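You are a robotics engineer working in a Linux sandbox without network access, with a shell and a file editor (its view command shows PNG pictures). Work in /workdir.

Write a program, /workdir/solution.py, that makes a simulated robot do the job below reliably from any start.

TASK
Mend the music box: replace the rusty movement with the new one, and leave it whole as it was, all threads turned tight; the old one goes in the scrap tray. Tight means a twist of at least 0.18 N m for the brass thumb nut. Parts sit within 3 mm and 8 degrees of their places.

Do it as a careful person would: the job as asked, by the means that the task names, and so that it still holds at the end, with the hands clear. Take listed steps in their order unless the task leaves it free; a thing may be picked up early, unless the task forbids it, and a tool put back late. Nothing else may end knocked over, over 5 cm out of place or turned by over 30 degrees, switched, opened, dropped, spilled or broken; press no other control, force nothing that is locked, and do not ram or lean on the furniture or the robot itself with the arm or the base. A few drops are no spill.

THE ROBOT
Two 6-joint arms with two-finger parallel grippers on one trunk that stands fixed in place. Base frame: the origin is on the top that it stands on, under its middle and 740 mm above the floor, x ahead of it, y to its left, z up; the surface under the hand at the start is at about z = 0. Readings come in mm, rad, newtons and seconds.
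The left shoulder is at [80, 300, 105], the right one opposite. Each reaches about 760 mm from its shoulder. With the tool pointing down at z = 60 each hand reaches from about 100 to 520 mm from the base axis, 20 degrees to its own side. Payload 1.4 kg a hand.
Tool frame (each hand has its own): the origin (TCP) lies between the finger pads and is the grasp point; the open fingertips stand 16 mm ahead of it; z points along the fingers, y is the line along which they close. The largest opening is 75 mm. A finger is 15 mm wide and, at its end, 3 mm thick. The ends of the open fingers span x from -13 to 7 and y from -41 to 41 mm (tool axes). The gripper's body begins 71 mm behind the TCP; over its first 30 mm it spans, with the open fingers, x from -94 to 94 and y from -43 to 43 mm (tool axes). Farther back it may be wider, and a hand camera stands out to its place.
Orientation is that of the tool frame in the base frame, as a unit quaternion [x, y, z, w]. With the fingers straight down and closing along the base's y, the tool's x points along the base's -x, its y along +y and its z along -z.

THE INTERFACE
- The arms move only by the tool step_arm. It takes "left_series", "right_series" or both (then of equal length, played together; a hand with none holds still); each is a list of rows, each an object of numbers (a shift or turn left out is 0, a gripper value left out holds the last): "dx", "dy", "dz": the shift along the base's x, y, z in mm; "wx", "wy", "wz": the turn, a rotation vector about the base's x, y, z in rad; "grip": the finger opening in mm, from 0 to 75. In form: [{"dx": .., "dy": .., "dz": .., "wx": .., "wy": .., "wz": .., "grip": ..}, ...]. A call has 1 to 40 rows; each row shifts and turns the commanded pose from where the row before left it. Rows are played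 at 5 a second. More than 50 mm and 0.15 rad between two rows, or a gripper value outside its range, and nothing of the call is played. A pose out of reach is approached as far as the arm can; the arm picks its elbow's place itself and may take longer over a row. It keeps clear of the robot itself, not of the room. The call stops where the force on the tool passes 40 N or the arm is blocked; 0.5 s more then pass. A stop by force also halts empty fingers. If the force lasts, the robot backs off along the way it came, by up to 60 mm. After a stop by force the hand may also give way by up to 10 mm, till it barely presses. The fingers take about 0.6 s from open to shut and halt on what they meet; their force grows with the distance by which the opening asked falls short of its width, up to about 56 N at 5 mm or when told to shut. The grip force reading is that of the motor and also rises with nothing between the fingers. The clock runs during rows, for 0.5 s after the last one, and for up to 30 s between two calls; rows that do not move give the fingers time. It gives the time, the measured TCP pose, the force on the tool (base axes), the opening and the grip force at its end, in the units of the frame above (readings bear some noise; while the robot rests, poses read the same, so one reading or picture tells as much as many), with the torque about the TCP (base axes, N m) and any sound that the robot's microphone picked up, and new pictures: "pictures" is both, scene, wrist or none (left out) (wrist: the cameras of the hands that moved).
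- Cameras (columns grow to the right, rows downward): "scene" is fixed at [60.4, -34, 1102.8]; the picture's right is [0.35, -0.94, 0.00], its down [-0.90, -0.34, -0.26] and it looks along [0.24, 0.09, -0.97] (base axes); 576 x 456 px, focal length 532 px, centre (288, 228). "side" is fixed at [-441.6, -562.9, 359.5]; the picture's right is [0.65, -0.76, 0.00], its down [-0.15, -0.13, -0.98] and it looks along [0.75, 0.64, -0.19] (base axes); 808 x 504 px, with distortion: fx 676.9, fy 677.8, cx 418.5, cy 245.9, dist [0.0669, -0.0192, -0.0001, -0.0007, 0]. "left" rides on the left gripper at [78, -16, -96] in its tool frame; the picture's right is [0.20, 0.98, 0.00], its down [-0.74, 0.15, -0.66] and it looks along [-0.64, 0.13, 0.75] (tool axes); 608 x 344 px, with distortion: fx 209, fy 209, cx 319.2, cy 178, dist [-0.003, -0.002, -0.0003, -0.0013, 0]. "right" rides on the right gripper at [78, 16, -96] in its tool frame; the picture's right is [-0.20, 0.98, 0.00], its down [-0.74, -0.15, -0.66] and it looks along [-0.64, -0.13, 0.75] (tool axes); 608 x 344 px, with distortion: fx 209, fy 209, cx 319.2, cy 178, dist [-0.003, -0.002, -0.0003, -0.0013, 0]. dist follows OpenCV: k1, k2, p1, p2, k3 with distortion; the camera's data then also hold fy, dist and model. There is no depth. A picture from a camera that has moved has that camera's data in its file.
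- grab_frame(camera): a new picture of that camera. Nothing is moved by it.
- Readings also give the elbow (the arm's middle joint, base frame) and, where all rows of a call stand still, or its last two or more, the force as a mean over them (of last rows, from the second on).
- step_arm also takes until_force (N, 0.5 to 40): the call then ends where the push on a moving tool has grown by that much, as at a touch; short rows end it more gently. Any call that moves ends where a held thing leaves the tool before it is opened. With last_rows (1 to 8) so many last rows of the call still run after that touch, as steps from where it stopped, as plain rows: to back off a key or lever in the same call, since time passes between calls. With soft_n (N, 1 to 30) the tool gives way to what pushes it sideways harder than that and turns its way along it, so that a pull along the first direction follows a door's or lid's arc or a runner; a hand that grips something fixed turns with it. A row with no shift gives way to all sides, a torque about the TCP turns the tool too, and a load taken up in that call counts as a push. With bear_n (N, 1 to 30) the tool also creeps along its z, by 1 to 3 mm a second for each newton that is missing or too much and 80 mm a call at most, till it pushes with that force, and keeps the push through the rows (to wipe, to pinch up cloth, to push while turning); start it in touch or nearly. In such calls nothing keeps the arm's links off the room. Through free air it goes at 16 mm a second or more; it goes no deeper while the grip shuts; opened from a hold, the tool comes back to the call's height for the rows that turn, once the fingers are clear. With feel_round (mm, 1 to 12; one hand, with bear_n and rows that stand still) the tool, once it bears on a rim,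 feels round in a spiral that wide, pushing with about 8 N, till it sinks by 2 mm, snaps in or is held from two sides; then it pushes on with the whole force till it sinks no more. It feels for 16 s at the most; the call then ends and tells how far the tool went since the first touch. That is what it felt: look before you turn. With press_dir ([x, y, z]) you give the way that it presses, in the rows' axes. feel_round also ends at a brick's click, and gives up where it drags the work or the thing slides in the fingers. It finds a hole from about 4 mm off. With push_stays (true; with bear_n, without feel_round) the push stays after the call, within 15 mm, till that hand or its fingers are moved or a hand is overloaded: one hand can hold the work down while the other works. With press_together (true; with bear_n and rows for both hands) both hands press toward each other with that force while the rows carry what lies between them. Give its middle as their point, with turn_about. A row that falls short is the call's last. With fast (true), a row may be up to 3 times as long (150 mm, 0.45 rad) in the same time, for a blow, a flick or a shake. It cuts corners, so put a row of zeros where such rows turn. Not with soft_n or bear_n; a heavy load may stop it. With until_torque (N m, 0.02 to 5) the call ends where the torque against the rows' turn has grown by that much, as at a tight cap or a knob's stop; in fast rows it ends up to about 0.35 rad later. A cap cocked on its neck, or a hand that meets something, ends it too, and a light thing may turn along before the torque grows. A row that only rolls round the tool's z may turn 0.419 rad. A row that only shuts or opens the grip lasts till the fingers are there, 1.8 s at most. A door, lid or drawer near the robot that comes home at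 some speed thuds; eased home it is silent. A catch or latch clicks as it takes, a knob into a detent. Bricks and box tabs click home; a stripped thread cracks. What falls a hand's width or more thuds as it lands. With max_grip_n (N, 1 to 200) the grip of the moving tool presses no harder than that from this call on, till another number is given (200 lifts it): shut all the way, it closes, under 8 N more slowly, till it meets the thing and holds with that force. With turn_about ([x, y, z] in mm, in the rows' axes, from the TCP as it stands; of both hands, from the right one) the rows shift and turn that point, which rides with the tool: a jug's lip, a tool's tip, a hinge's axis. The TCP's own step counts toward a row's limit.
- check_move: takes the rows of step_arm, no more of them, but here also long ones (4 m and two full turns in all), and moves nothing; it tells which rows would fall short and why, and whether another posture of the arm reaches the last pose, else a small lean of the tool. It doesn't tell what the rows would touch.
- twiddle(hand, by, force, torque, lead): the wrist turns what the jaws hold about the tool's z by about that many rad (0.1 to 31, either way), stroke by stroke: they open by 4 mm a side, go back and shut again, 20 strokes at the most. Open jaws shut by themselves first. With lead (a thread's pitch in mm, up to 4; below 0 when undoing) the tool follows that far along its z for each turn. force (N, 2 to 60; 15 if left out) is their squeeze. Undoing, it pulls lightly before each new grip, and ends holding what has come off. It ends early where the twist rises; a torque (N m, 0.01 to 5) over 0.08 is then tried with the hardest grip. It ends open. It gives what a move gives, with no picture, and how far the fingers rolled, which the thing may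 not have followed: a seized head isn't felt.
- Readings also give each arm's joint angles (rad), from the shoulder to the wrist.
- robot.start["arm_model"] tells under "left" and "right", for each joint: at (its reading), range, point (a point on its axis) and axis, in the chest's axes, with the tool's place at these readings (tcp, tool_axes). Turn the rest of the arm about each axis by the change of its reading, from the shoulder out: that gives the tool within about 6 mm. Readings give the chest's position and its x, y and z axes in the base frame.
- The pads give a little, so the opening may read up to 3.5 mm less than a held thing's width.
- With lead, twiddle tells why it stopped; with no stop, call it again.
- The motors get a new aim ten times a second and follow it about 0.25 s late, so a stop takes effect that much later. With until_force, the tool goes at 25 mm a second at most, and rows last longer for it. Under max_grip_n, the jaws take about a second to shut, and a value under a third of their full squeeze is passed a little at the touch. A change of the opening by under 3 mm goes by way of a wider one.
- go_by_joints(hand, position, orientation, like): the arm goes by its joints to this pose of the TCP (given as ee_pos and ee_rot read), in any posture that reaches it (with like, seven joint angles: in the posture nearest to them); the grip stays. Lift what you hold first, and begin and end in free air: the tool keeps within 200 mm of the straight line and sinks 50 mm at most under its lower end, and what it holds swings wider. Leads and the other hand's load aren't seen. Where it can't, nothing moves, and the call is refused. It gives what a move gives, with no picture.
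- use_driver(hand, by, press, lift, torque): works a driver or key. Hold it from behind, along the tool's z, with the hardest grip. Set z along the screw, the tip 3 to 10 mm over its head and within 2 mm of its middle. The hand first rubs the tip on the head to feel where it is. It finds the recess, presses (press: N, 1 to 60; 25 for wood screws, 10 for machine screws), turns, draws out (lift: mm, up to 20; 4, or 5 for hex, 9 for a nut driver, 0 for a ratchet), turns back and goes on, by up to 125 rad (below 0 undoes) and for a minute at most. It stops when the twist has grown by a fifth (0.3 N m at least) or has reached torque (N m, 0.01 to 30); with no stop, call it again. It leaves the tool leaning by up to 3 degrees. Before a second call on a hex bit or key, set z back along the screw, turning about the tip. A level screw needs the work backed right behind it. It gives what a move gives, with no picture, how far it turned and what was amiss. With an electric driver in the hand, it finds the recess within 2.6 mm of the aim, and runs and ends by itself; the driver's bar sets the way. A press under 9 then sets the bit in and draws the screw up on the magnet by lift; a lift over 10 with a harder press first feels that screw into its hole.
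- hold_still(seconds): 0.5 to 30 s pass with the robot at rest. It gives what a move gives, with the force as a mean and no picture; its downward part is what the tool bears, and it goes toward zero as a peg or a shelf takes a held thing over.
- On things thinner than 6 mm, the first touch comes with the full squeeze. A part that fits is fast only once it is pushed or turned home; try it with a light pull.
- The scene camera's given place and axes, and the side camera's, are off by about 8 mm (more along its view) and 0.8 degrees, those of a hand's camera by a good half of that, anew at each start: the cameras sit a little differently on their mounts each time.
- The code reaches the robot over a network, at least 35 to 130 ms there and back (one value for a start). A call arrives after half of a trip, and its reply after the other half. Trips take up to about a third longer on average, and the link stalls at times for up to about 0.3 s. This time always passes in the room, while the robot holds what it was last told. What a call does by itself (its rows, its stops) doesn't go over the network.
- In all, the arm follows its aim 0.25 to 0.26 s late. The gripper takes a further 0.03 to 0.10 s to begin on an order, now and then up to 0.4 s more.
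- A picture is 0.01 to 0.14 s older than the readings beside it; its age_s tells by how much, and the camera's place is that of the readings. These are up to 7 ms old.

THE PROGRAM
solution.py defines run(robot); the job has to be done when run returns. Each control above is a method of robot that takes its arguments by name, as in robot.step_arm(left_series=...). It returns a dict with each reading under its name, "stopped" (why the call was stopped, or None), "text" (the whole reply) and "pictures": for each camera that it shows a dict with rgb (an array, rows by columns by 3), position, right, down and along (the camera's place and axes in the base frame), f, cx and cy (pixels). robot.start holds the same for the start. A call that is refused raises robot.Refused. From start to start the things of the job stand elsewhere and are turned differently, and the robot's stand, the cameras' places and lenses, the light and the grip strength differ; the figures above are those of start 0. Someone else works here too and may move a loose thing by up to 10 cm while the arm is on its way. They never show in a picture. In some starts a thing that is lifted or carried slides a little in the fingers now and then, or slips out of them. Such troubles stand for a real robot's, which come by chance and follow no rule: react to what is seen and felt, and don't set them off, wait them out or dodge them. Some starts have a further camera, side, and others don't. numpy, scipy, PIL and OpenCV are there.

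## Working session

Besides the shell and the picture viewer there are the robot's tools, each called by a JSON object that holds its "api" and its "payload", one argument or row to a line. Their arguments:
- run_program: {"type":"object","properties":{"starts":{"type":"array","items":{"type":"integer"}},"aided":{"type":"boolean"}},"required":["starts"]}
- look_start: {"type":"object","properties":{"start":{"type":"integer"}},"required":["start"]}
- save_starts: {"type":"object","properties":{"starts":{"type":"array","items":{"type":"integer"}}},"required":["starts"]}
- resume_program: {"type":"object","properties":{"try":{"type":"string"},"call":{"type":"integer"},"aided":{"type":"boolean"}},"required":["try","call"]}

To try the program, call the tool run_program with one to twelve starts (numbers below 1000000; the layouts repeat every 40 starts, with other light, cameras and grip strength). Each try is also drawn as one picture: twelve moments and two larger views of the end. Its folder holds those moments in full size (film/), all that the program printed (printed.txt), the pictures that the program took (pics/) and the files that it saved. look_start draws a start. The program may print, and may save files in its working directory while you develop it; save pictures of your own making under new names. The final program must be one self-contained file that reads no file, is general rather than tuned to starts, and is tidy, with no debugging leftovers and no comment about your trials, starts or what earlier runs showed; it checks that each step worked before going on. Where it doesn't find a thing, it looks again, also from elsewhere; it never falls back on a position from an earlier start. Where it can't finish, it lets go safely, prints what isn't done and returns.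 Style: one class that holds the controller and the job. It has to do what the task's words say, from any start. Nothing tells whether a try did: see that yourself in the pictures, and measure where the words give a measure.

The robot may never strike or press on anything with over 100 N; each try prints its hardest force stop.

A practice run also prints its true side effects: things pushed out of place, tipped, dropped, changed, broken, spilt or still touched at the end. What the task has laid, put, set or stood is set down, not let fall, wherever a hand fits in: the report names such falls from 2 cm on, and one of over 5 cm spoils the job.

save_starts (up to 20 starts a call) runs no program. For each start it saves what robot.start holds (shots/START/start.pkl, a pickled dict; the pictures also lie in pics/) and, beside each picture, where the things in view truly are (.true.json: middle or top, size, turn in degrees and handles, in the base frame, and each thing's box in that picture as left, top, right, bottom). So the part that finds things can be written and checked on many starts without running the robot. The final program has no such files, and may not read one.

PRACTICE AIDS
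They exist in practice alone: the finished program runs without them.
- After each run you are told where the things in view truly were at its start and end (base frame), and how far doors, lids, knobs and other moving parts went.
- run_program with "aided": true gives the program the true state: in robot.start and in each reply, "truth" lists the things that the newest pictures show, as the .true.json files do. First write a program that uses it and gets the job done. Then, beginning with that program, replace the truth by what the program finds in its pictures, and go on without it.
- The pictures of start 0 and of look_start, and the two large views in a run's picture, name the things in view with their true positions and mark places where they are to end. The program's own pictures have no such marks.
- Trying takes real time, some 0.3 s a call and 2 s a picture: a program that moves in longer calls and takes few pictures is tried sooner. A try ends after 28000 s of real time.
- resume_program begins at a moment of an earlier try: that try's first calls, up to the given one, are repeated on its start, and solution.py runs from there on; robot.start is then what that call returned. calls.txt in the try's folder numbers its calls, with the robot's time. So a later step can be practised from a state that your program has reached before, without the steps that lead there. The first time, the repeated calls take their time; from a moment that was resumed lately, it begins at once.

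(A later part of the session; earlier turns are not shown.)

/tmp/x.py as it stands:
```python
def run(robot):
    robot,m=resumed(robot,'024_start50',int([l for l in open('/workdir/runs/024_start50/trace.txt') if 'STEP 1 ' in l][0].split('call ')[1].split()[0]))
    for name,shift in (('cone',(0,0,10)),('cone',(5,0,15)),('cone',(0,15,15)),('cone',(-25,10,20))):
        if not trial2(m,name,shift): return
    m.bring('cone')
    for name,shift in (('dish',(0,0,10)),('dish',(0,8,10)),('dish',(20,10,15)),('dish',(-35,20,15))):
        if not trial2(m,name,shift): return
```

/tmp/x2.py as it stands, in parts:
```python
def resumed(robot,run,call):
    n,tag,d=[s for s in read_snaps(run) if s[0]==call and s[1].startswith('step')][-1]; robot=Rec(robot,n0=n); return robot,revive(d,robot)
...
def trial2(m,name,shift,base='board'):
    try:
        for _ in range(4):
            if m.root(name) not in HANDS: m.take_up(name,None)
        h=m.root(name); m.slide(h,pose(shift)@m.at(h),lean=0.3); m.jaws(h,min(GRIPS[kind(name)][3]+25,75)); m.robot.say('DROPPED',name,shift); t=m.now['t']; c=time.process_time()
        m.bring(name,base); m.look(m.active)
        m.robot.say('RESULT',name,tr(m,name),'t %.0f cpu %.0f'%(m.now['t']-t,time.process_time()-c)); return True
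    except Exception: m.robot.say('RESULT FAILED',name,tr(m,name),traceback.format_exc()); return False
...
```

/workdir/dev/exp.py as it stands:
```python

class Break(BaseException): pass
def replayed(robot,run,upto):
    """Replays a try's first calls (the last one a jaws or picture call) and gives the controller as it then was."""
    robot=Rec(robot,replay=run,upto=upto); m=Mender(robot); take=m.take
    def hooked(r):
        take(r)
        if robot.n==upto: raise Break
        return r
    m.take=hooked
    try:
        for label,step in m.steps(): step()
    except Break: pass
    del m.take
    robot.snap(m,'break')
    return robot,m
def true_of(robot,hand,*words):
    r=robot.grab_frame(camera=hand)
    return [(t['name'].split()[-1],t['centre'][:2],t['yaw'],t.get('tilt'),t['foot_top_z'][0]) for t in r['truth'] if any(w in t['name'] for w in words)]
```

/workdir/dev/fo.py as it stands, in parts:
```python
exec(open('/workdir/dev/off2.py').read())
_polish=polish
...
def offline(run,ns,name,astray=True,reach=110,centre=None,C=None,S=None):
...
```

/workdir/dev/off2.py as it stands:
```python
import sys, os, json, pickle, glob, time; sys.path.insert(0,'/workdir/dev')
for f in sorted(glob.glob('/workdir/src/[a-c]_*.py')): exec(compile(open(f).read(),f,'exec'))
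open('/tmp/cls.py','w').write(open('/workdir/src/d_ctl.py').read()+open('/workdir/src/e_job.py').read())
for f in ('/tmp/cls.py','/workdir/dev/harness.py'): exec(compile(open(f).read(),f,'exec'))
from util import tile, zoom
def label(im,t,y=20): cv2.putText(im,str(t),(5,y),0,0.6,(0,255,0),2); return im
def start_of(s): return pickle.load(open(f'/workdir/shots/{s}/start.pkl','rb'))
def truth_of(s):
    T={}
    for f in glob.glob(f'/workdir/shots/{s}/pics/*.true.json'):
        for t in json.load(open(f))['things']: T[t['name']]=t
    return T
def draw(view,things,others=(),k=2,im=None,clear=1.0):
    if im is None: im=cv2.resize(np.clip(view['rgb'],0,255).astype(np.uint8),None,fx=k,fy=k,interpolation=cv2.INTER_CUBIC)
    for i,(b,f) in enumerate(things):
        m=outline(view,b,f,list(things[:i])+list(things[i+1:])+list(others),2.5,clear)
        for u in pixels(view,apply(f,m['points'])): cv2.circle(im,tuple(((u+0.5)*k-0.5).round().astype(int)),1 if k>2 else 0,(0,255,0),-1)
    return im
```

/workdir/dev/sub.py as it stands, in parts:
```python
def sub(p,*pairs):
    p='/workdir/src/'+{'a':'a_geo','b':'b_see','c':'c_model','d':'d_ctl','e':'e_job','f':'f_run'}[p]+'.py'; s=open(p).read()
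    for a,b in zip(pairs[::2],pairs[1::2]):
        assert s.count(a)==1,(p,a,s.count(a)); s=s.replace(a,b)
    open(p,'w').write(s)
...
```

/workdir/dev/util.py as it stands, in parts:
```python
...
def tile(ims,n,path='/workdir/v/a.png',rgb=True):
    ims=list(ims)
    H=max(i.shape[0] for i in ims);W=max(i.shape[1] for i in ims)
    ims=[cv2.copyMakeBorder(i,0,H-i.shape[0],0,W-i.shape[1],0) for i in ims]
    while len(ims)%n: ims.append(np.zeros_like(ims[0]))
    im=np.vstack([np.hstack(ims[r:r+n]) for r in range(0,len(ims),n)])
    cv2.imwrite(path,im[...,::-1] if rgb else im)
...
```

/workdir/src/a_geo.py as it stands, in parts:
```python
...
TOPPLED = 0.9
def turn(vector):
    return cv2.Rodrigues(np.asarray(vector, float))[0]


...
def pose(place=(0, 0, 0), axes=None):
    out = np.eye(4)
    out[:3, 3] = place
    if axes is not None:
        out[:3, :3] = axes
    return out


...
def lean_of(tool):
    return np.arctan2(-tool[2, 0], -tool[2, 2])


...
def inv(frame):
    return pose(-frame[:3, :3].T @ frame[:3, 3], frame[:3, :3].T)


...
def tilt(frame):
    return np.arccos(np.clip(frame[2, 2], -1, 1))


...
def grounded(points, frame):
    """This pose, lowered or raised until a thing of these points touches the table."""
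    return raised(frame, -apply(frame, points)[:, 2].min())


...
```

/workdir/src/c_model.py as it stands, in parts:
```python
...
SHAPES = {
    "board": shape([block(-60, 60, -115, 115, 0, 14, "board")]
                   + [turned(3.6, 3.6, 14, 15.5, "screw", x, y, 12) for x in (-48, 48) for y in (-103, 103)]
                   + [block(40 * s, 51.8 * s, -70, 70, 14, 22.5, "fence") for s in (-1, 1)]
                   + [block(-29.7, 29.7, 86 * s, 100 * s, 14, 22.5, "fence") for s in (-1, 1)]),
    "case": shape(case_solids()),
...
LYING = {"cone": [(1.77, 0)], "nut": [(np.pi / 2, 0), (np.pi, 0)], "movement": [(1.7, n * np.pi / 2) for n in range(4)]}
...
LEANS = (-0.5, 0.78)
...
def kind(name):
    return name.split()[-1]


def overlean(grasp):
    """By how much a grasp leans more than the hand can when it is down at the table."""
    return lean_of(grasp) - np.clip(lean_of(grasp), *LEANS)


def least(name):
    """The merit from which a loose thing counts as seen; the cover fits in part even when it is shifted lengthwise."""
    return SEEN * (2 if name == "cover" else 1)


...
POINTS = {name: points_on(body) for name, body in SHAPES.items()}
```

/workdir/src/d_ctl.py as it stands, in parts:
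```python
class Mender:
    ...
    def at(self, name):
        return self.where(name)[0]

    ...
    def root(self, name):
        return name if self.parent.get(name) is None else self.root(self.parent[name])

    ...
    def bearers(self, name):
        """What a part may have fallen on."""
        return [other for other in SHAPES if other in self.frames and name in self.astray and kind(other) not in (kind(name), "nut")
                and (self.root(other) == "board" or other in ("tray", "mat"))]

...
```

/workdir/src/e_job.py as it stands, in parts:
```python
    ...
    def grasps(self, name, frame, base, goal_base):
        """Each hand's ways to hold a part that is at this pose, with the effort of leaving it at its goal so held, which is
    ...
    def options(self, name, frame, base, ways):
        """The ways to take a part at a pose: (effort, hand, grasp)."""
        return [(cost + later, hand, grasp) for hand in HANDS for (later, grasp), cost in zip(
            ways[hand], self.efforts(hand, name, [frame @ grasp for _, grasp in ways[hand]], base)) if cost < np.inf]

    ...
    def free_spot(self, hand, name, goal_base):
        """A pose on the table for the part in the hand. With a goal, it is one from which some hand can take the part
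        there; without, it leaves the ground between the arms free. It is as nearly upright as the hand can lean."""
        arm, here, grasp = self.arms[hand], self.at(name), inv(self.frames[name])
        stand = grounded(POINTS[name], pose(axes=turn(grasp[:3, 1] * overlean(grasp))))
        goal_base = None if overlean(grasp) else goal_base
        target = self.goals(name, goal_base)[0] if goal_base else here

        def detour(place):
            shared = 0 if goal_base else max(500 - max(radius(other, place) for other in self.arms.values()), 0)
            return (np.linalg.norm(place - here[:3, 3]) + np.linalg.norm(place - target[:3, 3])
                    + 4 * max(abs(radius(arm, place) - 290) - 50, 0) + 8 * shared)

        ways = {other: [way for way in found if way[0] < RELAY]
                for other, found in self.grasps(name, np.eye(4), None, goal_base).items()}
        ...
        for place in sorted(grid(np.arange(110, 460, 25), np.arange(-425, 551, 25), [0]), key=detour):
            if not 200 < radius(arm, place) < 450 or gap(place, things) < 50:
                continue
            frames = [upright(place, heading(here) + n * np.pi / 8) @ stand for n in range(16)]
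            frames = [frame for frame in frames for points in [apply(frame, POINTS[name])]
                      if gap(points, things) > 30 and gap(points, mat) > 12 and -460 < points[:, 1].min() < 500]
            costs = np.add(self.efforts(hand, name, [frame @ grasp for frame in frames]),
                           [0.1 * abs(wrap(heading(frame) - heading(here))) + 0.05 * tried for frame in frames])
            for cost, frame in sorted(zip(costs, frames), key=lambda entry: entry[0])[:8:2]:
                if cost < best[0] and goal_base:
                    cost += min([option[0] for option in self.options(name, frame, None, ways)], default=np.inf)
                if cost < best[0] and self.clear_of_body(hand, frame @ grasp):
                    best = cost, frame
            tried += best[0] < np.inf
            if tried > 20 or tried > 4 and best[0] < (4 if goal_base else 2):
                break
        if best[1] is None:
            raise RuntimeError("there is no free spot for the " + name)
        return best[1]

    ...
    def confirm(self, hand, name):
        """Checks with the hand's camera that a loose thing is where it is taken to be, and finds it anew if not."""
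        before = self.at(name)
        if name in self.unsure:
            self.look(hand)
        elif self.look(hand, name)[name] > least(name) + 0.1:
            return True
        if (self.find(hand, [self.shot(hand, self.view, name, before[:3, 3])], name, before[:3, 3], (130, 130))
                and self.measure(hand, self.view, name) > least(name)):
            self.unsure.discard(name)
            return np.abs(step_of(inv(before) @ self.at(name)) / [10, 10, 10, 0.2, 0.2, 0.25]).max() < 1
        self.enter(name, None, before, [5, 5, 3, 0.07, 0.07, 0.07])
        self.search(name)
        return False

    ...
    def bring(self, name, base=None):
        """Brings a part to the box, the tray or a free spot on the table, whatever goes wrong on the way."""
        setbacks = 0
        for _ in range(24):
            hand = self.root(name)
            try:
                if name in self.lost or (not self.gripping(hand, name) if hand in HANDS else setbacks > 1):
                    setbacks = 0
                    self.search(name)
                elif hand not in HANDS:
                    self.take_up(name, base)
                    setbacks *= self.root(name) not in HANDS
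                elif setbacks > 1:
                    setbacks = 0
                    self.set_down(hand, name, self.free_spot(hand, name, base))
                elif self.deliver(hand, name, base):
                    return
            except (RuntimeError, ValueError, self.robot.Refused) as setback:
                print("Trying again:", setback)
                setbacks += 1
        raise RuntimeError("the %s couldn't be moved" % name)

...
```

```bash
cd /workdir; cat dev/sub.py; cat dev/harness.py; cat dev/wrap.py; cat dev/ev.sh; cat dev/sum.sh; cat dev/buildx.sh
```

```text
def sub(p,*pairs):
    p='/workdir/src/'+{'a':'a_geo','b':'b_see','c':'c_model','d':'d_ctl','e':'e_job','f':'f_run'}[p]+'.py'; s=open(p).read()
    for a,b in zip(pairs[::2],pairs[1::2]):
        assert s.count(a)==1,(p,a,s.count(a)); s=s.replace(a,b)
    open(p,'w').write(s)
def cut(p,start,end,new):
    p='/workdir/src/'+{'a':'a_geo','b':'b_see','c':'c_model','d':'d_ctl','e':'e_job','f':'f_run'}[p]+'.py'; s=open(p).read()
    assert s.count(start)==1,(start,s.count(start)); i=s.index(start); j=s.index(end,i+1) if end else len(s); open(p,'w').write(s[:i]+new+s[j:])


import pickle, time, glob, os, traceback
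np.set_printoptions(precision=2, suppress=True, linewidth=220)
class Rec:
    """Development only: logs every call, and replays the first calls of an earlier try."""
    last=None
    def __init__(s, robot, replay=None, upto=10**9, folder='.', n0=0):
        Rec.last=s; s._r=robot; s.truth=[]; s.n=n0; s.calls=[]; s.m=None; s.snaps=open(folder+'/snaps.pkl','wb'); s.old=[]; s.upto=upto; s.folder=folder
        s.Refused=getattr(robot,'Refused',KeyError); s.f=open(folder+'/trace.txt','w'); s.t0=time.time(); s.out=open(folder+'/calls.pkl','wb')
        if replay: s.old=read_calls(replay); s.start=s.old[0][2]
        else: s.start=robot.start
        s._keep('start',{},s.start)
    def _keep(s,name,kw,res):
        r=res
        if isinstance(res,dict) and res.get('pictures'):
            r=dict(res,pictures={c:dict(p,rgb=cv2.imencode('.png',np.asarray(p['rgb']),[cv2.IMWRITE_PNG_COMPRESSION,1])[1]) for c,p in res['pictures'].items()})
        if s._r is not None: pickle.dump((name,dict(kw,_n=s.n),r),s.out); s.out.flush()
    def snap(s,m,tag=''):
        d={k:v for k,v in m.__dict__.items() if k not in('robot','view','feet') and not callable(v)}; d['now']={k:v for k,v in d['now'].items() if k not in('pictures',)}
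        pickle.dump((s.n,tag,d),s.snaps); s.snaps.flush()
    def say(s,*a): print('   ',*a,file=s.f,flush=True)
    def __getattr__(s,name):
        def call(**kw):
            s.n+=1
            if s.n<len(s.old) and s.n<=s.upto:
                nm,k0,res=s.old[s.n]
                if nm!=name: s.say('REPLAY MISMATCH',s.n,nm,name); raise SystemExit('replay mismatch at %d %s %s'%(s.n,nm,name))
            elif s._r is None: raise SystemExit('end of replay')
            else:
                try: res=getattr(s._r,name)(**kw)
                except s.Refused as e: res={'refused':str(e),'text':'REFUSED '+str(e)}
            s._keep(name,kw,res); s.truth=res.get('truth') or s.truth
            h='left' if 'left_series' in kw or kw.get('hand')=='left' or kw.get('camera')=='left' else 'right'
            k={a:(len(b) if a.endswith('series') else b) for a,b in kw.items()}
            extra=[l for l in res['text'].split('\n') if not l.startswith(('left_','right_','t:','chest')) and 'joints allow' not in l]
            if name!='grab_frame' and h+'_ee_pos' in res: print(s.n,name,k,'t',res['t'],res[h+'_ee_pos'],'F',res[h+'_ft_force'],'T',res[h+'_wrist_torque'],'g',res[h+'_grip_width'],res[h+'_grip_force'],res.get('stopped') or '',*extra,file=s.f,flush=True)
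            else: print(s.n,name,k,*([] if name=='grab_frame' else extra),file=s.f,flush=True)
            if 'refused' in res: raise s.Refused(res['refused'])
            return res
        return call
def read_calls(run):
    out=[]
    with open(min(glob.glob('/workdir/runs/%s*/calls.pkl'%run),key=len),'rb') as f:
        while True:
            try: name,kw,r=pickle.load(f)
            except EOFError: break
            if isinstance(r,dict):
                for p in (r.get('pictures') or {}).values(): p['rgb']=cv2.imdecode(p['rgb'],1)
            out.append((name,kw,r))
    return out
def read_snaps(run):
    out=[]
    with open(min(glob.glob('/workdir/runs/%s*/snaps.pkl'%run),key=len),'rb') as f:
        while True:
            try: out.append(pickle.load(f))
            except EOFError: return out
def revive(d,robot=None):
    m=Mender.__new__(Mender)
    m.lost=set(); m.astray={}; m.failed=[]; m.wound={n:TURNS*2*np.pi-0.3 for n in('left nut','right nut')}; m.__dict__.update(d); m.robot=robot
    m.feet=shape([moved(pose(arm['foot']),solid) for arm in m.arms.values() for solid in (block(-35,35,-35,35,0,130,'mask'),block(-35,35,-100,100,0,4,'mask'))])
    return m
def calls_by_n(run):
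    return {kw.get('_n',i):(name,kw,r) for i,(name,kw,r) in enumerate(read_calls(run))}

def _wrap(name,after):
    f=getattr(Mender,name)
    def g(self,*a,**k):
        r=f(self,*a,**k); after(self,r,*a,**k); return r
    setattr(Mender,name,g)
TN={'case':'music box case','cover':'pale wooden cover','dish':'silver ring dish','cone':'pink ring cone','tray':'scrap tray','mat':'blue parts mat'}
def _short(n): return n.replace(' movement','').replace('left ','L').replace('right ','R')
def _look(m,r,hand,*names):
    R=m.robot; b=inv(m.at('board')); hn=m.held(hand)
    R.say('look',' '.join('%s %.2f'%(_short(n),q) for n,q in r.items() if q),'| tool',apply(b,m.at(hand)[:3,3]).round(1),*( ['held',apply(b,m.at(hn)[:3,3]).round(1),'in hand',m.frames[hn][:3,3].round(1),'tilt %.1f'%np.degrees(tilt(m.at(hn)))] if hn else []))
    T=R.truth; c=[t for t in T if t['name']==TN['case']]
    want=[n for n in ([hn] if hn else [])+list(names)]
    for n in want:
        R.say('truth',_short(n),[(t['centre'],t['yaw'],t.get('tilt'),t['foot_top_z'][0]) for t in T if t['name']==TN.get(n,'brass thumb nut' if 'nut' in n else n)],'est',m.at(n)[:3,3].round(1),'%.0f'%np.degrees(heading(m.at(n))),'board',m.at('board')[:2,3].round(1))
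    R.snap(m,'look')
_wrap('look',_look)
_wrap('settle',lambda m,r,h,goal,*a,**k: m.robot.say('settled',np.array(m.miss(h,m.line(h,goal,goal,1,0.3)[0]))*[1,1,57]))
_wrap('spot',lambda m,r,cam,view,name,*a: m.robot.say('spot',cam,name,r,_best(),*([m.at(name)[:3,3].round(),'%.0f tilt %.0f'%(np.degrees(heading(m.at(name))),np.degrees(tilt(m.at(name))))] if r else []),'truth',[(t['centre'],t['yaw'],t.get('tilt')) for t in m.robot.truth if t['name']==TN.get(name,'brass thumb nut' if 'nut' in name else name)]))
_wrap('choose',lambda m,r,name,gb: r[0] and m.robot.say('choose',name,r[0],'yaw %.2f'%wrap(heading(m.at(name)@r[1])+np.pi),'lean %.2f'%(np.pi-tilt(r[1]))))
_wrap('draw_out',lambda m,r,n: m.robot.say('PRINT drawn out',n,n in m.lost))
_wrap('free_spot',lambda m,r,*a: m.robot.say('free spot',r[:3,3],'%.2f'%heading(r)))
_wrap('swing',lambda m,r,*a: m.robot.say('swing',r))
_wrap('calibrate',lambda m,r,h: m.robot.say('calibrated',np.degrees(m.state[SLOT[h]]),m.at('board')[:2,3]))
_wrap('search',lambda m,r,n: m.robot.say('FOUND',n,'on',m.parent[n]))
_polish=polish
def polish(view,*a):
    r=_polish(view,*a); polish.log.append((r[1][0]*(0.5+r[1][1]),r[0],r[1])); return r
polish.log=[]
def _best():
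    L=polish.log; polish.log=[]
    return 'top '+' '.join('%.2f,%.2f/%.0f'%(*g,np.degrees(tilt(f))) for s,f,g in sorted(L,key=lambda e:-e[0])[:2])+' cpu %.0f'%time.process_time()
_insp=Mender.inspect
def _inspect(m,hand,name,seat):
    k=m.know; m.know=lambda *a: (m.robot.say('inspected',name,step_of(inv(seat)@m.frames[name])*[1,1,1,57,57,57]),k(*a))
    try: _insp(m,hand,name,seat)
    except RuntimeError: m.robot.say('OFF',name,step_of(inv(seat)@m.frames[name])*[1,1,1,57,57,57]); raise
    finally: del m.know
Mender.inspect=_inspect
_print=print
def print(*a,**k):
    _print(*a,**k)
    if 'file' not in k and Rec.last: Rec.last.say('PRINT',*a)
def develop(robot,resume=None,stop=None):
    first=0; t0=time.time()
    if resume:
        n,tag,d=[s for s in read_snaps(resume[0]) if s[0]==resume[1] and s[1].startswith('step')][-1]; robot=Rec(robot,n0=n); m=revive(d,robot); first=int(tag.split()[1])
    else: robot=Rec(robot); m=Mender(robot)
    for i,(label,step) in enumerate(m.steps()):
        if i<first: continue
        if i==stop: break
        robot.say('STEP',i,label,'call',robot.n,'t',m.now['t'],'real %.0f cpu %.0f'%(time.time()-t0,time.process_time())); robot.snap(m,'step %d'%i)
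        try: step()
        except Exception: robot.say('FAILED',traceback.format_exc()); print('FAILED',label); return
    robot.say('DONE',m.now['t'],'real %.0f cpu %.0f'%(time.time()-t0,time.process_time())); robot.snap(m,'step %d'%i)
#!/bin/bash
d=${1:+$(ls -d /workdir/runs/$1* | head -1)}; d=${d:-$(ls -d /workdir/runs/* | tail -1)}; echo $d
awk '/^[0-9]/{n=$1} /DROPPED|RESULT|spot |choose|PRINT|FOUND|Error|STEP|OFF/{sub(/^ +/,""); print n, $0}' $d/trace.txt | sed 's/np.float64//g; s/\.0\b//g; s/  */ /g' | cut -c1-${W:-200}
#!/bin/bash
# one line a run, with every setback
for d in /workdir/runs/$1*; do echo "$(basename $d): $(grep -a 'DONE' $d/trace.txt | sed 's/^ *//') $(grep -a STEP $d/trace.txt | tail -1 | sed 's/^ *//')"; cut -c1-200 $d/printed.txt | sort | uniq -c | head -8; grep -a "^[A-Za-z]*Error" $d/trace.txt | cut -c1-200; done
#!/bin/bash
# usage: buildx.sh experiment-file [source folder]
cd /workdir; cat ${2:-src}/[a-e]_*.py dev/harness.py dev/wrap.py dev/exp.py $1 > solution.py; python3 -m py_compile solution.py
```

```bash
cd /workdir; cp -r src dev/old/src_031; cat > /tmp/e.py <<'EOF'
import sys; sys.path.insert(0,'/workdir/dev')
from sub import *
sub('c','''def least(name):''','''def resting(name, grasp):
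    """The tilt at which a part so held is set down: nearly upright if the hand can lean so far, else lying."""
    lean, over = lean_of(grasp), overlean(grasp)
    tips = [tip * np.sign(lean) for tip, _ in LYING.get(kind(name), []) if abs(over) > 0.45]
    return next((tip for tip in tips if LEANS[0] - 0.15 < lean - tip < LEANS[1] + 0.15), over)


def least(name):''')
sub('d','''                and (self.root(other) == "board" or other in ("tray", "mat"))]''','''                and (self.root(other) == "board" or other == "mat" or other == "tray" and name != "cone")]''')
sub('e','''        """A pose on the table for the part in the hand. With a goal, it is one from which some hand can take the part
        there; without, it leaves the ground between the arms free. It is as nearly upright as the hand can lean."""
        arm, here, grasp = self.arms[hand], self.at(name), inv(self.frames[name])
        stand = grounded(POINTS[name], pose(axes=turn(grasp[:3, 1] * overlean(grasp))))
        goal_base = None if overlean(grasp) else goal_base
''','''        """A pose on the table for the part in the hand. With a goal, it is one from which some hand can take the part
        there; without, it leaves the ground between the arms free. A part left lying is turned so that it can be stood up."""
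        arm, here, grasp = self.arms[hand], self.at(name), inv(self.frames[name])
        stand = grounded(POINTS[name], pose(axes=turn(grasp[:3, 1] * resting(name, grasp))))
        goal_base, lying = None if overlean(grasp) else goal_base, tilt(stand) > TOPPLED
''','''            for cost, frame in sorted(zip(costs, frames), key=lambda entry: entry[0])[:8:2]:
                if cost < best[0] and goal_base:
                    cost += min([option[0] for option in self.options(name, frame, None, ways)], default=np.inf)
''','''            for cost, frame in sorted(zip(costs, frames), key=lambda entry: entry[0])[:16 if lying else 8:2]:
                if cost < best[0] and (goal_base or lying):
                    onward = self.options(name, frame, None, self.grasps(name, frame, None, None) if lying else ways)
                    cost += min([option[0] for option in onward], default=np.inf)
''','''        before = self.at(name)
        if name in self.unsure:''','''        before, reach = self.at(name), 20 if name in self.astray else 130
        if name in self.unsure:''','''name, before[:3, 3], (130, 130))''','''name, before[:3, 3], (reach, reach))''',
'''        for _ in range(24):
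            hand = self.root(name)''','''        for _ in range(36):
            hand = self.root(name)''')
EOF
python3 /tmp/e.py; cat dev/dx.py /tmp/x.py > /tmp/x2.py; dev/buildx.sh /tmp/x2.py
```

```text
(no output)
```

{"api": "resume_program", "payload": {
  "try": "024_start50",
  "call": 2,
  "aided": true
}}

```text
start 50: the program ran to its end; ended at 845 s after 271 calls; force stops 0; side effects: none; picture: runs/032_start50/film.png
truly, at the start (base frame, mm): new movement middle [39.0, -130.0, 37.0], turned -5.0 degrees; pale wooden cover middle [240.0, 30.0, 58.0], turned -90.0 degrees; silver ring dish middle [240.0, 30.0, 70.0], turned -90.0 degrees; pink ring cone middle [240.0, 30.0, 103.0], turned -90.0 degrees; brass thumb nut middle [240.0, 97.0, 69.0], turned -90.0 degrees; brass thumb nut middle [240.0, -37.0, 69.0], turned -90.0 degrees; music scrap top [390.0, -193.0, 4.0], turned -118.0 degrees; scrap tray middle [390.0, -193.0, 11.0], turned -118.0 degrees; leaflet middle [479.0, 164.0, 133.0], turned -100.0 degrees; blue parts mat middle [190.0, -180.0, 3.0], turned -90.0 degrees; music box case middle [240.0, 30.0, 44.0], turned -90.0 degrees
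truly, at the end (base frame, mm): new movement middle [39.0, -130.0, 37.0], turned -5.0 degrees; pale wooden cover middle [240.0, 30.0, 58.0], turned -90.0 degrees; silver ring dish middle [240.0, 30.0, 69.0], turned -89.0 degrees; pink ring cone middle [308.0, 225.0, 9.0], turned 6.0 degrees; brass thumb nut middle [240.0, 97.0, 69.0], turned -90.0 degrees; brass thumb nut middle [240.0, -37.0, 69.0], turned -90.0 degrees; rusty movement middle [240.0, 17.0, 59.0], turned -90.0 degrees; music scrap top [390.0, -193.0, 4.0], turned -118.0 degrees; leaflet middle [479.0, 164.0, 133.0], turned -100.0 degrees; music box case middle [240.0, 30.0, 44.0], turned -90.0 degrees; blue parts mat middle [190.0, -180.0, 3.0], turned -90.0 degrees; scrap tray middle [390.0, -193.0, 11.0], turned -118.0 degrees
```

```bash
cd /workdir; W=190 dev/ev.sh | head -80
```

```text
/workdir/runs/032_start50
14 choose cone left yaw -2.86 lean 0.00
23 DROPPED cone (0, 0, 10)
30 spot left cone True top 0.82,0.66/101 0.82,0.66/101 cpu 38 [140. 12. 14.] -94 tilt 101 truth [([150, 35, 9], -11, 102)]
30 FOUND cone on None
31 choose cone left yaw -1.64 lean 1.27
33 spot left cone True top 0.81,0.59/101 0.80,0.58/101 cpu 41 [140. 11. 14.] -93 tilt 101 truth [([150, 35, 9], -11, 102)]
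38 free spot [285. 200. 13.81] -1.52
51 spot left cone True top 0.80,0.64/101 0.80,0.64/101 cpu 71 [285. 201. 14.] -95 tilt 101 truth [([299, 225, 9], -11, 102)]
51 FOUND cone on None
51 choose cone left yaw -1.66 lean 0.97
53 spot left cone True top 0.64,0.61/101 0.64,0.61/101 cpu 72 [285. 200. 14.] -95 tilt 101 truth [([299, 225, 9], -11, 102)]
61 free spot [310. 200. 13.81] -1.32
74 spot left cone True top 0.80,0.70/101 0.80,0.69/101 cpu 99 [309. 195. 14.] -76 tilt 101 truth [([313, 220, 9], 11, 102)]
74 FOUND cone on None
74 choose cone left yaw -1.33 lean 0.97
76 spot left cone True top 0.66,0.56/101 0.66,0.53/101 cpu 100 [309. 194. 14.] -76 tilt 101 truth [([313, 220, 9], 11, 102)]
82 free spot [310. 200. 13.81] -1.55
95 spot left cone True top 0.79,0.68/101 0.79,0.68/101 cpu 127 [311. 200. 14.] -84 tilt 101 truth [([318, 226, 8], 4, 102)]
95 FOUND cone on None
95 choose cone left yaw -1.47 lean 0.97
97 spot left cone True top 0.66,0.48/101 0.65,0.46/101 cpu 128 [311. 199. 14.] -83 tilt 101 truth [([318, 226, 8], 4, 102)]
102 free spot [310. 200. 13.81] -1.46
115 spot left cone True top 0.80,0.68/101 0.80,0.67/101 cpu 155 [311. 197. 14.] -84 tilt 101 truth [([319, 223, 8], 3, 102)]
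115 FOUND cone on None
115 choose cone left yaw -1.47 lean 0.97
117 spot left cone True top 0.57,0.59/101 0.62,0.48/101 cpu 156 [311. 196. 14.] -85 tilt 101 truth [([319, 223, 8], 3, 102)]
122 free spot [310. 200. 13.81] -1.55
135 spot left cone True top 0.81,0.67/101 0.81,0.67/101 cpu 183 [310. 198. 14.] -90 tilt 101 truth [([320, 224, 8], -3, 102)]
135 FOUND cone on None
135 choose cone left yaw -1.57 lean 0.97
137 spot left cone True top 0.57,0.58/101 0.54,0.58/101 cpu 184 [310. 199. 14.] -91 tilt 101 truth [([320, 224, 8], -3, 102)]
143 free spot [310. 200. 13.81] -1.33
156 spot left cone True top 0.80,0.69/101 0.80,0.68/101 cpu 210 [311. 195. 14.] -73 tilt 101 truth [([313, 221, 8], 15, 102)]
156 FOUND cone on None
157 choose cone left yaw -1.27 lean 0.97
159 spot left cone True top 0.66,0.55/101 0.66,0.54/101 cpu 212 [310. 196. 14.] -73 tilt 101 truth [([313, 221, 8], 15, 102)]
164 free spot [310. 200. 13.8] -1.55
177 spot left cone True top 0.81,0.66/101 0.80,0.66/101 cpu 239 [312. 197. 14.] -79 tilt 101 truth [([316, 224, 8], 8, 102)]
177 FOUND cone on None
177 choose cone left yaw -1.37 lean 0.97
179 spot left cone True top 0.62,0.62/101 0.62,0.61/101 cpu 240 [311. 199. 14.] -80 tilt 101 truth [([316, 224, 8], 8, 102)]
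184 free spot [310. 200. 13.81] -1.45
197 spot left cone True top 0.80,0.70/101 0.80,0.70/101 cpu 267 [313. 197. 14.] -82 tilt 101 truth [([318, 223, 8], 5, 102)]
197 FOUND cone on None
197 choose cone left yaw -1.43 lean 0.97
199 spot left cone True top 0.61,0.56/101 0.61,0.55/101 cpu 269 [312. 198. 14.] -83 tilt 101 truth [([318, 223, 8], 5, 102)]
204 free spot [310. 200. 13.81] -1.42
217 spot left cone True top 0.80,0.67/101 0.80,0.67/101 cpu 295 [311. 197. 14.] -84 tilt 101 truth [([318, 224, 8], 3, 102)]
217 FOUND cone on None
217 choose cone left yaw -1.46 lean 0.97
219 spot left cone True top 0.59,0.59/101 0.59,0.58/101 cpu 297 [311. 198. 14.] -84 tilt 101 truth [([318, 224, 8], 3, 102)]
225 free spot [310. 200. 13.81] -1.27
238 spot left cone True top 0.80,0.67/101 0.80,0.67/101 cpu 323 [311. 197. 14.] -71 tilt 101 truth [([312, 223, 8], 17, 102)]
238 FOUND cone on None
239 choose cone left yaw -1.23 lean 0.97
241 spot left cone True top 0.65,0.50/101 0.61,0.57/101 cpu 324 [312. 197. 14.] -71 tilt 101 truth [([312, 223, 8], 17, 102)]
247 free spot [310. 200. 13.81] -1.28
260 spot left cone True top 0.80,0.69/101 0.80,0.70/101 cpu 350 [310. 198. 14.] -75 tilt 101 truth [([313, 224, 8], 12, 102)]
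260 FOUND cone on None
260 choose cone left yaw -1.31 lean 0.97
262 spot left cone True top 0.61,0.59/101 0.64,0.46/101 cpu 351 [310. 197. 14.] -76 tilt 101 truth [([313, 224, 8], 12, 102)]
267 free spot [310. 200. 13.81] -1.39
273 RESULT FAILED cone [([308, 225, 9], 6, 102, -14)] Traceback (most recent call last):
273 raise RuntimeError("the %s couldn't be moved" % name)
273 RuntimeError: the cone couldn't be moved
```

```bash
cd /workdir; awk '/^[0-9]/{n=$1} n>=51 && n<=68' runs/032_start50/trace.txt | cut -c1-230; cat dev/show.py | head -20
```

```text
51 grab_frame {'camera': 'left'}
    look board 0.48 case 0.50 cover 0.73 Lnut 0.30 | tool [ 56.4 207.9 152. ]
    spot left cone True top 0.80,0.64/101 0.80,0.64/101 cpu 71 [285. 201.  14.] -95 tilt 101 truth [([299.0, 225.0, 9.0], -11.0, 102)]
    FOUND cone on None
    choose cone left yaw -1.66 lean 0.97
52 step_arm {'left_series': 14} t 188.6 [297.2, 216.5, 100.2] F [-0.1, -1.0, 2.5] T [0.08, 0.02, 0.0] g 45.9 0.0 
53 grab_frame {'camera': 'left'}
    look board 0.23 case 0.54 cover 0.54 Lnut 0.54 dish 0.22 | tool [ 58.5 186.7  99.8]
    spot left cone True top 0.64,0.61/101 0.64,0.61/101 cpu 72 [285. 200.  14.] -95 tilt 101 truth [([299.0, 225.0, 9.0], -11.0, 102)]
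54 step_arm {'left_series': 15} t 193.8 [294.2, 213.5, 21.2] F [0.5, 0.1, 0.4] T [-0.05, 0.03, -0.03] g 45.9 0.1 
55 grab_frame {'camera': 'left'}
    look board 0.09 case 0.15 cone 0.29 | tool [ 56.  184.3  20.7]
    truth cone [([299.0, 225.0, 9.0], -11.0, 102, -12.0)] est [284.5 201.4  14.3] -94 board [230.3  31.2]
56 step_arm {'left_series': 7} t 196.3 [295.2, 216.0, 20.6] F [1.1, -0.4, 0.9] T [0.04, 0.0, 0.03] g 45.9 0.1 
    settled [0.92 0.74 0.14]
57 step_arm {'left_series': 2, 'max_grip_n': 20} t 199.0 [295.0, 214.7, 21.2] F [3.2, 1.3, -0.1] T [-0.03, -0.03, -0.01] g 22.9 16.3 
58 step_arm {'left_series': 5} t 200.6 [293.8, 214.7, 39.6] F [-0.4, 0.7, -2.6] T [0.01, -0.05, 0.0] g 22.9 16.3 
59 grab_frame {'camera': 'left'}
    look board 0.15 case 0.17 cover 0.32 cone 0.41 | tool [ 55.3 185.6  38.6] held [ 53.7 169.5  32.7] in hand [-7.3 -0.  15.5] tilt 100.2
    truth cone [([297.0, 225.0, 27.0], -10.0, 102, 6.0)] est [282.7 201.2  32.5] -97 board [230.2  31.3]
60 check_move {'left_series': 8} every row is in reach
61 check_move {'left_series': 8} every row is in reach
    free spot [310.   200.    13.81] -1.32
62 step_arm {'left_series': 8} t 208.6 [314.0, 211.9, 38.2] F [0.2, 1.7, 1.6] T [-0.05, 0.03, -0.04] g 22.9 16.5 
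63 grab_frame {'camera': 'left'}
    look board 0.15 case 0.37 cover 0.39 Lnut 0.34 dish 0.84 cone 0.39 | tool [ 75.4 183.6  34.8] held [ 79.9 167.8  29.2] in hand [-7.5  0.2 15.7] tilt 101.1
    truth cone [([313.0, 222.0, 23.0], 10.0, 103, 2.0)] est [309.2 199.3  28.8] -79 board [230.5  30.9]
64 step_arm {'left_series': 7} t 211.7 [316.0, 211.6, 23.0] F [-0.8, 0.9, 6.2] T [0.12, 0.11, 0.07] g 22.9 16.4 
65 step_arm {'left_series': 2, 'max_grip_n': 200} t 212.9 [315.8, 210.5, 23.2] F [1.4, 0.7, 0.1] T [0.0, 0.0, -0.02] g 37.5 0.1 
66 step_arm {'left_series': 8} t 215.1 [315.3, 210.1, 85.6] F [0.7, -0.7, -1.9] T [0.01, -0.03, 0.01] g 37.5 0.1 
67 grab_frame {'camera': 'left'}
    look board 0.15 case 0.44 cover 0.64 Lnut 0.56 dish 0.24 cone 0.56 | tool [ 76.5 181.9  81.8]
    truth cone [([313.0, 220.0, 9.0], 11.0, 102, -11.0)] est [309.  195.1  13.9] -75 board [229.3  29.9]
68 step_arm {'left_series': 2, 'max_grip_n': 200} t 217.1 [315.1, 209.7, 85.6] F [0.0, -0.1, 0.2] T [-0.01, 0.02, -0.03] g 75.0 0.1 
exec(open('/workdir/dev/off2.py').read())
def show(run,ns,k=2,cols=2,crop=None):
    C=calls_by_n(run); S=read_snaps(run); ims=[]
    for n in ns:
        d=[s for s in S if s[0]==n][0][2]; m=revive(d); name,kw,r=C[n]; cam=kw['camera']; v=view_of(r['pictures'][cam])
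        sc=m.scenery(cam); im=draw(v,sc[2:],sc[:2],k=k)
        if crop: im=im[crop[1]*k:crop[3]*k,crop[0]*k:crop[2]*k].copy()
        ims.append(label(im,n))
    tile(ims,cols)
if __name__=='__main__' and len(sys.argv)>2:
    show(sys.argv[1],[int(a) for a in sys.argv[2:]],k=2,cols=1 if len(sys.argv)<5 else 2,crop=None if len(sys.argv)<5 else (120,0,520,344))
```

```bash
cd /workdir; python3 - <<'EOF'
import sys; sys.path.insert(0,'/workdir/dev')
from sub import *
sub('c','if abs(over) > 0.45]','if abs(over) > 0.55]')
EOF
cat > /tmp/x.py <<'EOF'

def run(robot):
    robot,m=resumed(robot,'024_start50',2)
    for name,shift in (('cone',(0,0,10)),('cone',(0,15,15))):
        if not trial2(m,name,shift): return
    m.bring('cone')
    for name,shift in (('dish',(0,0,10)),('dish',(0,8,10)),('dish',(20,10,15)),('dish',(-35,20,15))):
        if not trial2(m,name,shift): return
EOF
cat dev/dx.py /tmp/x.py > /tmp/x2.py; dev/buildx.sh /tmp/x2.py
```

```text
(no output)
```

{"api": "resume_program", "payload": {
  "try": "024_start50",
  "call": 2,
  "aided": true
}}

```text
start 50: the program ran to its end; ended at 1024 s after 329 calls; force stops 0; side effects: none; picture: runs/033_start50/film.png
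truly, at the start (base frame, mm): new movement middle [39.0, -130.0, 37.0], turned -5.0 degrees; pale wooden cover middle [240.0, 30.0, 58.0], turned -90.0 degrees; silver ring dish middle [240.0, 30.0, 70.0], turned -90.0 degrees; pink ring cone middle [240.0, 30.0, 103.0], turned -90.0 degrees; brass thumb nut middle [240.0, 97.0, 69.0], turned -90.0 degrees; brass thumb nut middle [240.0, -37.0, 69.0], turned -90.0 degrees; music scrap top [390.0, -193.0, 4.0], turned -118.0 degrees; scrap tray middle [390.0, -193.0, 11.0], turned -118.0 degrees; leaflet middle [479.0, 164.0, 133.0], turned -100.0 degrees; blue parts mat middle [190.0, -180.0, 3.0], turned -90.0 degrees; music box case middle [240.0, 30.0, 44.0], turned -90.0 degrees
truly, at the end (base frame, mm): new movement middle [39.0, -130.0, 37.0], turned -5.0 degrees; pale wooden cover middle [240.0, 30.0, 58.0], turned -90.0 degrees; silver ring dish middle [330.0, 55.0, 6.0], turned -137.0 degrees; pink ring cone middle [321.0, 220.0, 28.0], turned 6.0 degrees; brass thumb nut middle [240.0, 97.0, 69.0], turned -90.0 degrees; brass thumb nut middle [240.0, -37.0, 69.0], turned -90.0 degrees; rusty movement middle [240.0, 17.0, 59.0], turned -90.0 degrees; music scrap top [390.0, -193.0, 4.0], turned -118.0 degrees; music box case middle [240.0, 30.0, 44.0], turned -90.0 degrees; leaflet middle [479.0, 164.0, 133.0], turned -100.0 degrees; blue parts mat middle [190.0, -180.0, 3.0], turned -90.0 degrees; scrap tray middle [390.0, -193.0, 11.0], turned -118.0 degrees
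Trying again: no hand can get at the dish
Trying again: no hand can get at the dish
Trying again: no hand can get at the dish
Trying again: no hand can get at the dish
Trying again: no hand can get at the dish
Trying again: no hand can get at the dish
Trying again: no hand can get at the dish
Trying again: no hand can get at the dish
Trying again: no hand can get at the dish
Trying again: no hand can get at the dish
Trying again: no hand can get at the dish
Trying again: no hand can get at the dish
Trying again: no hand can get at the dish
Trying again: no hand can get at the dish
Trying again: no hand can get at the dish
Trying again: no hand can get at the dish
Trying again: no hand can get at the dish
Trying again: no hand can get at the dish
Trying again: no hand can get at the dish
Trying again: no hand can get at the dish
Trying again: no hand can get at the dish
Trying again: no hand can get at the dish
Trying again: no hand can get at the dish
Trying again: no hand can get at the dish
```

```bash
cd /workdir; W=170 dev/ev.sh | head -70
```

```text
/workdir/runs/033_start50
14 choose cone left yaw -2.87 lean 0.00
23 DROPPED cone (0, 0, 10)
30 spot left cone True top 0.84,0.84/2 0.82,0.84/3 cpu 41 [229. 34. 73.] -94 tilt 4 truth [([240, 30, 103], -89, 0)]
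30 FOUND cone on rusty movement
30 choose cone left yaw -2.96 lean 0.00
50 RESULT cone [([240, 30, 103], -86, 1, 75)] t 78 cpu 42
50 choose cone left yaw -2.88 lean 0.00
59 DROPPED cone (0, 15, 15)
66 spot left cone True top 0.89,0.68/21 0.84,0.66/22 cpu 90 [231. 52. 73.] -94 tilt 7 truth [([236, 53, 102], -83, 2)]
66 FOUND cone on None
66 choose cone left yaw 0.71 lean 0.00
68 spot left cone True top 0.67,0.21/7 0.63,0.24/4 cpu 95 [229. 57. 70.] -91 tilt 4 truth [([236, 53, 102], -83, 2)]
90 RESULT cone [([239, 30, 103], -81, 0, 75)] t 93 cpu 50
90 choose cone left yaw -2.87 lean 0.00
98 free spot [310. 225. 0.] 0.01
104 choose dish left yaw -2.87 lean 0.00
117 DROPPED dish (0, 0, 10)
124 spot left dish True top 0.56,0.82/69 0.67,0.56/64 cpu 124 [194. 44. 29.] -91 tilt 64 truth [([240, 30, 69], -87, 1)]
124 FOUND dish on None
125 choose dish left yaw 3.10 lean 0.77
127 spot left dish True top 0.41,0.26/70 0.37,0.14/36 cpu 126 [206. 37. 25.] -91 tilt 70 truth [([240, 30, 69], -87, 1)]
134 spot left dish True top 0.65,0.59/64 0.61,0.65/62 cpu 144 [198. 51. 36.] -91 tilt 64 truth [([240, 30, 69], -87, 1)]
134 FOUND dish on None
135 choose dish left yaw -3.11 lean 0.91
137 spot left dish True top 0.51,0.32/67 0.51,0.26/69 cpu 146 [193. 37. 36.] -90 tilt 69 truth [([240, 30, 69], -87, 1)]
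144 spot left dish True top 0.63,0.40/61 0.55,0.35/60 cpu 163 [233. 32. 65.] -89 tilt 5 truth [([240, 30, 69], -87, 1)]
144 FOUND dish on rusty movement
144 choose dish left yaw -2.87 lean 0.00
170 RESULT dish [([239, 30, 70], -85, 0, 63)] t 150 cpu 64
170 choose dish left yaw -2.87 lean 0.00
182 DROPPED dish (0, 8, 10)
189 spot left dish True top 0.50,0.63/64 0.48,0.38/6 cpu 187 [194. 76. 26.] -88 tilt 64 truth [([231, 59, 68], -94, 0)]
189 FOUND dish on None
190 choose dish left yaw -3.07 lean 1.07
192 spot left dish True top 0.52,0.60/66 0.50,0.31/63 cpu 189 [190. 88. 22.] -88 tilt 66 truth [([231, 59, 68], -94, 0)]
199 spot left dish True top 0.49,0.68/69 0.49,0.52/60 cpu 205 [198. 85. 43.] -87 tilt 69 truth [([231, 59, 68], -94, 0)]
199 FOUND dish on None
199 choose dish left yaw -3.03 lean 1.00
201 spot left dish True top 0.52,0.25/68 0.48,0.27/67 cpu 207 [193. 75. 44.] -85 tilt 79 truth [([231, 59, 68], -94, 0)]
208 spot left dish True top 0.58,0.41/59 0.48,0.56/62 cpu 223 [221. 59. 62.] -87 tilt 2 truth [([231, 59, 68], -94, 0)]
208 FOUND dish on None
208 choose dish left yaw -0.99 lean 0.00
210 spot left dish True top 0.51,0.31/3 0.50,0.30/5 cpu 226 [224. 59. 59.] -86 tilt 5 truth [([231, 59, 68], -94, 0)]
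235 RESULT dish [([240, 30, 69], -92, 1, 63)] t 148 cpu 60
235 choose dish left yaw -2.88 lean 0.00
247 DROPPED dish (20, 10, 15)
254 spot left dish True top 0.67,0.43/0 0.67,0.42/0 cpu 249 [320. 54. -1.] -90 tilt 0 truth [([330, 55, 6], -137, 0)]
254 FOUND dish on None
254 PRINT Trying again: no hand can get at the dish
254 PRINT Trying again: no hand can get at the dish
261 spot left dish True top 0.68,0.53/7 0.68,0.46/0 cpu 268 [320. 55. -1.] -90 tilt 0 truth [([330, 55, 6], -137, 0)]
261 FOUND dish on None
261 PRINT Trying again: no hand can get at the dish
261 PRINT Trying again: no hand can get at the dish
268 spot left dish True top 0.64,0.53/8 0.65,0.44/0 cpu 286 [320. 55. -1.] -90 tilt 0 truth [([330, 55, 6], -137, 0)]
268 FOUND dish on None
268 PRINT Trying again: no hand can get at the dish
268 PRINT Trying again: no hand can get at the dish
275 spot left dish True top 0.66,0.54/5 0.68,0.45/0 cpu 305 [320. 54. -1.] -90 tilt 0 truth [([330, 55, 6], -137, 0)]
275 FOUND dish on None
275 PRINT Trying again: no hand can get at the dish
275 PRINT Trying again: no hand can get at the dish
282 spot left dish True top 0.68,0.54/3 0.65,0.48/8 cpu 324 [320. 54. -1.] -90 tilt 0 truth [([330, 55, 6], -137, 0)]
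282 FOUND dish on None
282 PRINT Trying again: no hand can get at the dish
282 PRINT Trying again: no hand can get at the dish
289 spot left dish True top 0.65,0.56/5 0.66,0.43/0 cpu 343 [320. 54. -1.] -90 tilt 0 truth [([330, 55, 6], -137, 0)]
289 FOUND dish on None
289 PRINT Trying again: no hand can get at the dish
```

```bash
cd /workdir; cat dev/fo.py; cat dev/off2.py; awk '/^[0-9]/{n=$1} n>=117 && n<=127' runs/033_start50/trace.txt | cut -c1-150
```

```text
exec(open('/workdir/dev/off2.py').read())
_polish=polish
LOG=[]
def polish(view,*a):
    r=_polish(view,*a); LOG.append((id(view),r[1][0]*(0.5+r[1][1]),r[0])); return r
def offline(run,ns,name,astray=True,reach=110,centre=None,C=None,S=None):
    C=C or calls_by_n(run); S=S or read_snaps(run); shots=[]; LOG.clear(); t=time.process_time()
    for n in ns:
        d=[s for s in S if s[0]<=n][-1][2]; m=revive(pickle.loads(pickle.dumps(d))); cam=C[n][1]['camera']; v=view_of(C[n][2]['pictures'][cam])
        if centre is None: centre=m.at(name)[:3,3]
        m.astray={}
        if astray: m.astray[name]=centre; m.lost.add(name); m.attach(name,None,[0]*6)
        shots.append(m.shot(cam,v,name,centre))
    r=m.find(cam,shots,name,centre,(reach,reach))
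    seen=[]
    for i,s,f in sorted(LOG,key=lambda e:-e[1]):
        if all(np.linalg.norm(f[:3,3]-g[:3,3])>12 or abs(tilt(f)-tilt(g))>0.5 for _,g in seen): seen.append((s,f))
    print(run,ns,name,r,m.parent[name],m.at(name)[:3,3].round(),'yaw %.0f tilt %.0f'%(np.degrees(heading(m.at(name))),np.degrees(tilt(m.at(name)))),'merit %.2f'%(m.match(cam,v,name) or [0]*4)[3],'cpu %.0f'%(time.process_time()-t))
    print('     ',*['%.2f %s %.0f;'%(s,f[:3,3].round().astype(int),np.degrees(tilt(f))) for s,f in seen[:4]])
    return m,shots
def by_tilt():
    B={}
    for i,s,f in LOG: k=(i,int(round(np.degrees(tilt(f))/45)*45)); B[k]=max(B.get(k,0),s)
    for i in dict.fromkeys(k[0] for k in B): print('        ',{k[1]:round(float(v),2) for k,v in sorted(B.items()) if k[0]==i})
import sys, os, json, pickle, glob, time; sys.path.insert(0,'/workdir/dev')
for f in sorted(glob.glob('/workdir/src/[a-c]_*.py')): exec(compile(open(f).read(),f,'exec'))
open('/tmp/cls.py','w').write(open('/workdir/src/d_ctl.py').read()+open('/workdir/src/e_job.py').read())
for f in ('/tmp/cls.py','/workdir/dev/harness.py'): exec(compile(open(f).read(),f,'exec'))
from util import tile, zoom
def label(im,t,y=20): cv2.putText(im,str(t),(5,y),0,0.6,(0,255,0),2); return im
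def start_of(s): return pickle.load(open(f'/workdir/shots/{s}/start.pkl','rb'))
def truth_of(s):
    T={}
    for f in glob.glob(f'/workdir/shots/{s}/pics/*.true.json'):
        for t in json.load(open(f))['things']: T[t['name']]=t
    return T
def draw(view,things,others=(),k=2,im=None,clear=1.0):
    if im is None: im=cv2.resize(np.clip(view['rgb'],0,255).astype(np.uint8),None,fx=k,fy=k,interpolation=cv2.INTER_CUBIC)
    for i,(b,f) in enumerate(things):
        m=outline(view,b,f,list(things[:i])+list(things[i+1:])+list(others),2.5,clear)
        for u in pixels(view,apply(f,m['points'])): cv2.circle(im,tuple(((u+0.5)*k-0.5).round().astype(int)),1 if k>2 else 0,(0,255,0),-1)
    return im
117 step_arm {'left_series': 2, 'max_grip_n': 200} t 315.3 [233.3, 22.6, 125.4] F [-1.6, 1.6, -0.9] T [-0.01, -0.01, -0.03] g 75.0 0.0 
    DROPPED dish (0, 0, 10)
118 step_arm {'left_series': 2, 'max_grip_n': 200} t 316.4 [233.3, 22.5, 125.5] F [-0.8, 2.1, -1.6] T [0.01, 0.0, 0.0] g 75.0 0.0 
119 step_arm {'left_series': 32} t 323.5 [198.4, 11.6, 153.2] F [-2.0, 1.3, -1.9] T [-0.02, 0.03, -0.04] g 75.0 0.0 
120 grab_frame {'camera': 'left'}
    look board 0.57 case 0.30 cover 0.72 Lnut 0.54 Rnut 0.49 | tool [-39.7  -8.1 151.3]
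121 step_arm {'left_series': 15} t 327.8 [212.9, 56.7, 148.3] F [-0.2, 0.9, 0.8] T [-0.02, -0.02, 0.03] g 75.0 0.1 
122 grab_frame {'camera': 'left'}
    look board 0.55 case 0.62 cover 0.48 Lnut 0.43 Rnut 0.54 | tool [-22.2  37.1 148.8]
123 step_arm {'left_series': 15} t 332.1 [257.5, 55.2, 149.0] F [0.5, -1.6, 0.8] T [-0.01, -0.02, 0.03] g 75.0 0.1 
124 grab_frame {'camera': 'left'}
    look board 0.55 case 0.38 cover 0.74 Lnut 0.46 Rnut 0.41 | tool [ 22.6  34.  147.9]
    spot left dish True top 0.56,0.82/69 0.67,0.56/64 cpu 124 [194.  44.  29.] -91 tilt 64 truth [([240.0, 30.0, 69.0], -87.0, 1)]
    FOUND dish on None
125 check_move {'left_series': 8} every row is in reach
    choose dish left yaw 3.10 lean 0.77
126 step_arm {'left_series': 17} t 353.1 [179.6, 33.8, 81.0] F [0.5, 0.0, 1.9] T [0.02, 0.05, 0.03] g 72.0 0.0 
127 grab_frame {'camera': 'left'}
    look board 0.47 case 0.22 rusty 0.74 cover 0.59 Lnut 0.28 Rnut 0.43 | tool [-51.6  13.8  77.3]
    spot left dish True top 0.41,0.26/70 0.37,0.14/36 cpu 126 [206.  37.  25.] -91 tilt 70 truth [([240.0, 30.0, 69.0], -87.0, 1)]
```

```bash
cd /workdir; export OMP_NUM_THREADS=1 OPENBLAS_NUM_THREADS=1; cat > /tmp/f.py <<'EOF'
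exec(open('/workdir/dev/fo.py').read())
m,shots=offline('033_start50',[120,122,124],'dish',centre=np.array([231,33,110.]))
ims=[]
for s in shots:
    ims.append(draw(s,[(SHAPES['dish'],inv(s['camera'])@m.at('dish'))],s['others'],k=2)[100:600,250:1000])
ims.append(cv2.cvtColor((cv2.resize(shots[0]['mask'],None,fx=2,fy=2)*255).astype(np.uint8),cv2.COLOR_GRAY2RGB)[100:600,250:1000])
tile(ims,2)
EOF
python3 /tmp/f.py
```

```text
033_start50 [120, 122, 124] dish True None [194.  44.  30.] yaw -91 tilt 62 merit 0.00 cpu 15
      0.75 [194  44  30] 62; 0.69 [195  63  31] 63; 0.56 [206  35  45] 65; 0.44 [204  50  48] 70;
```

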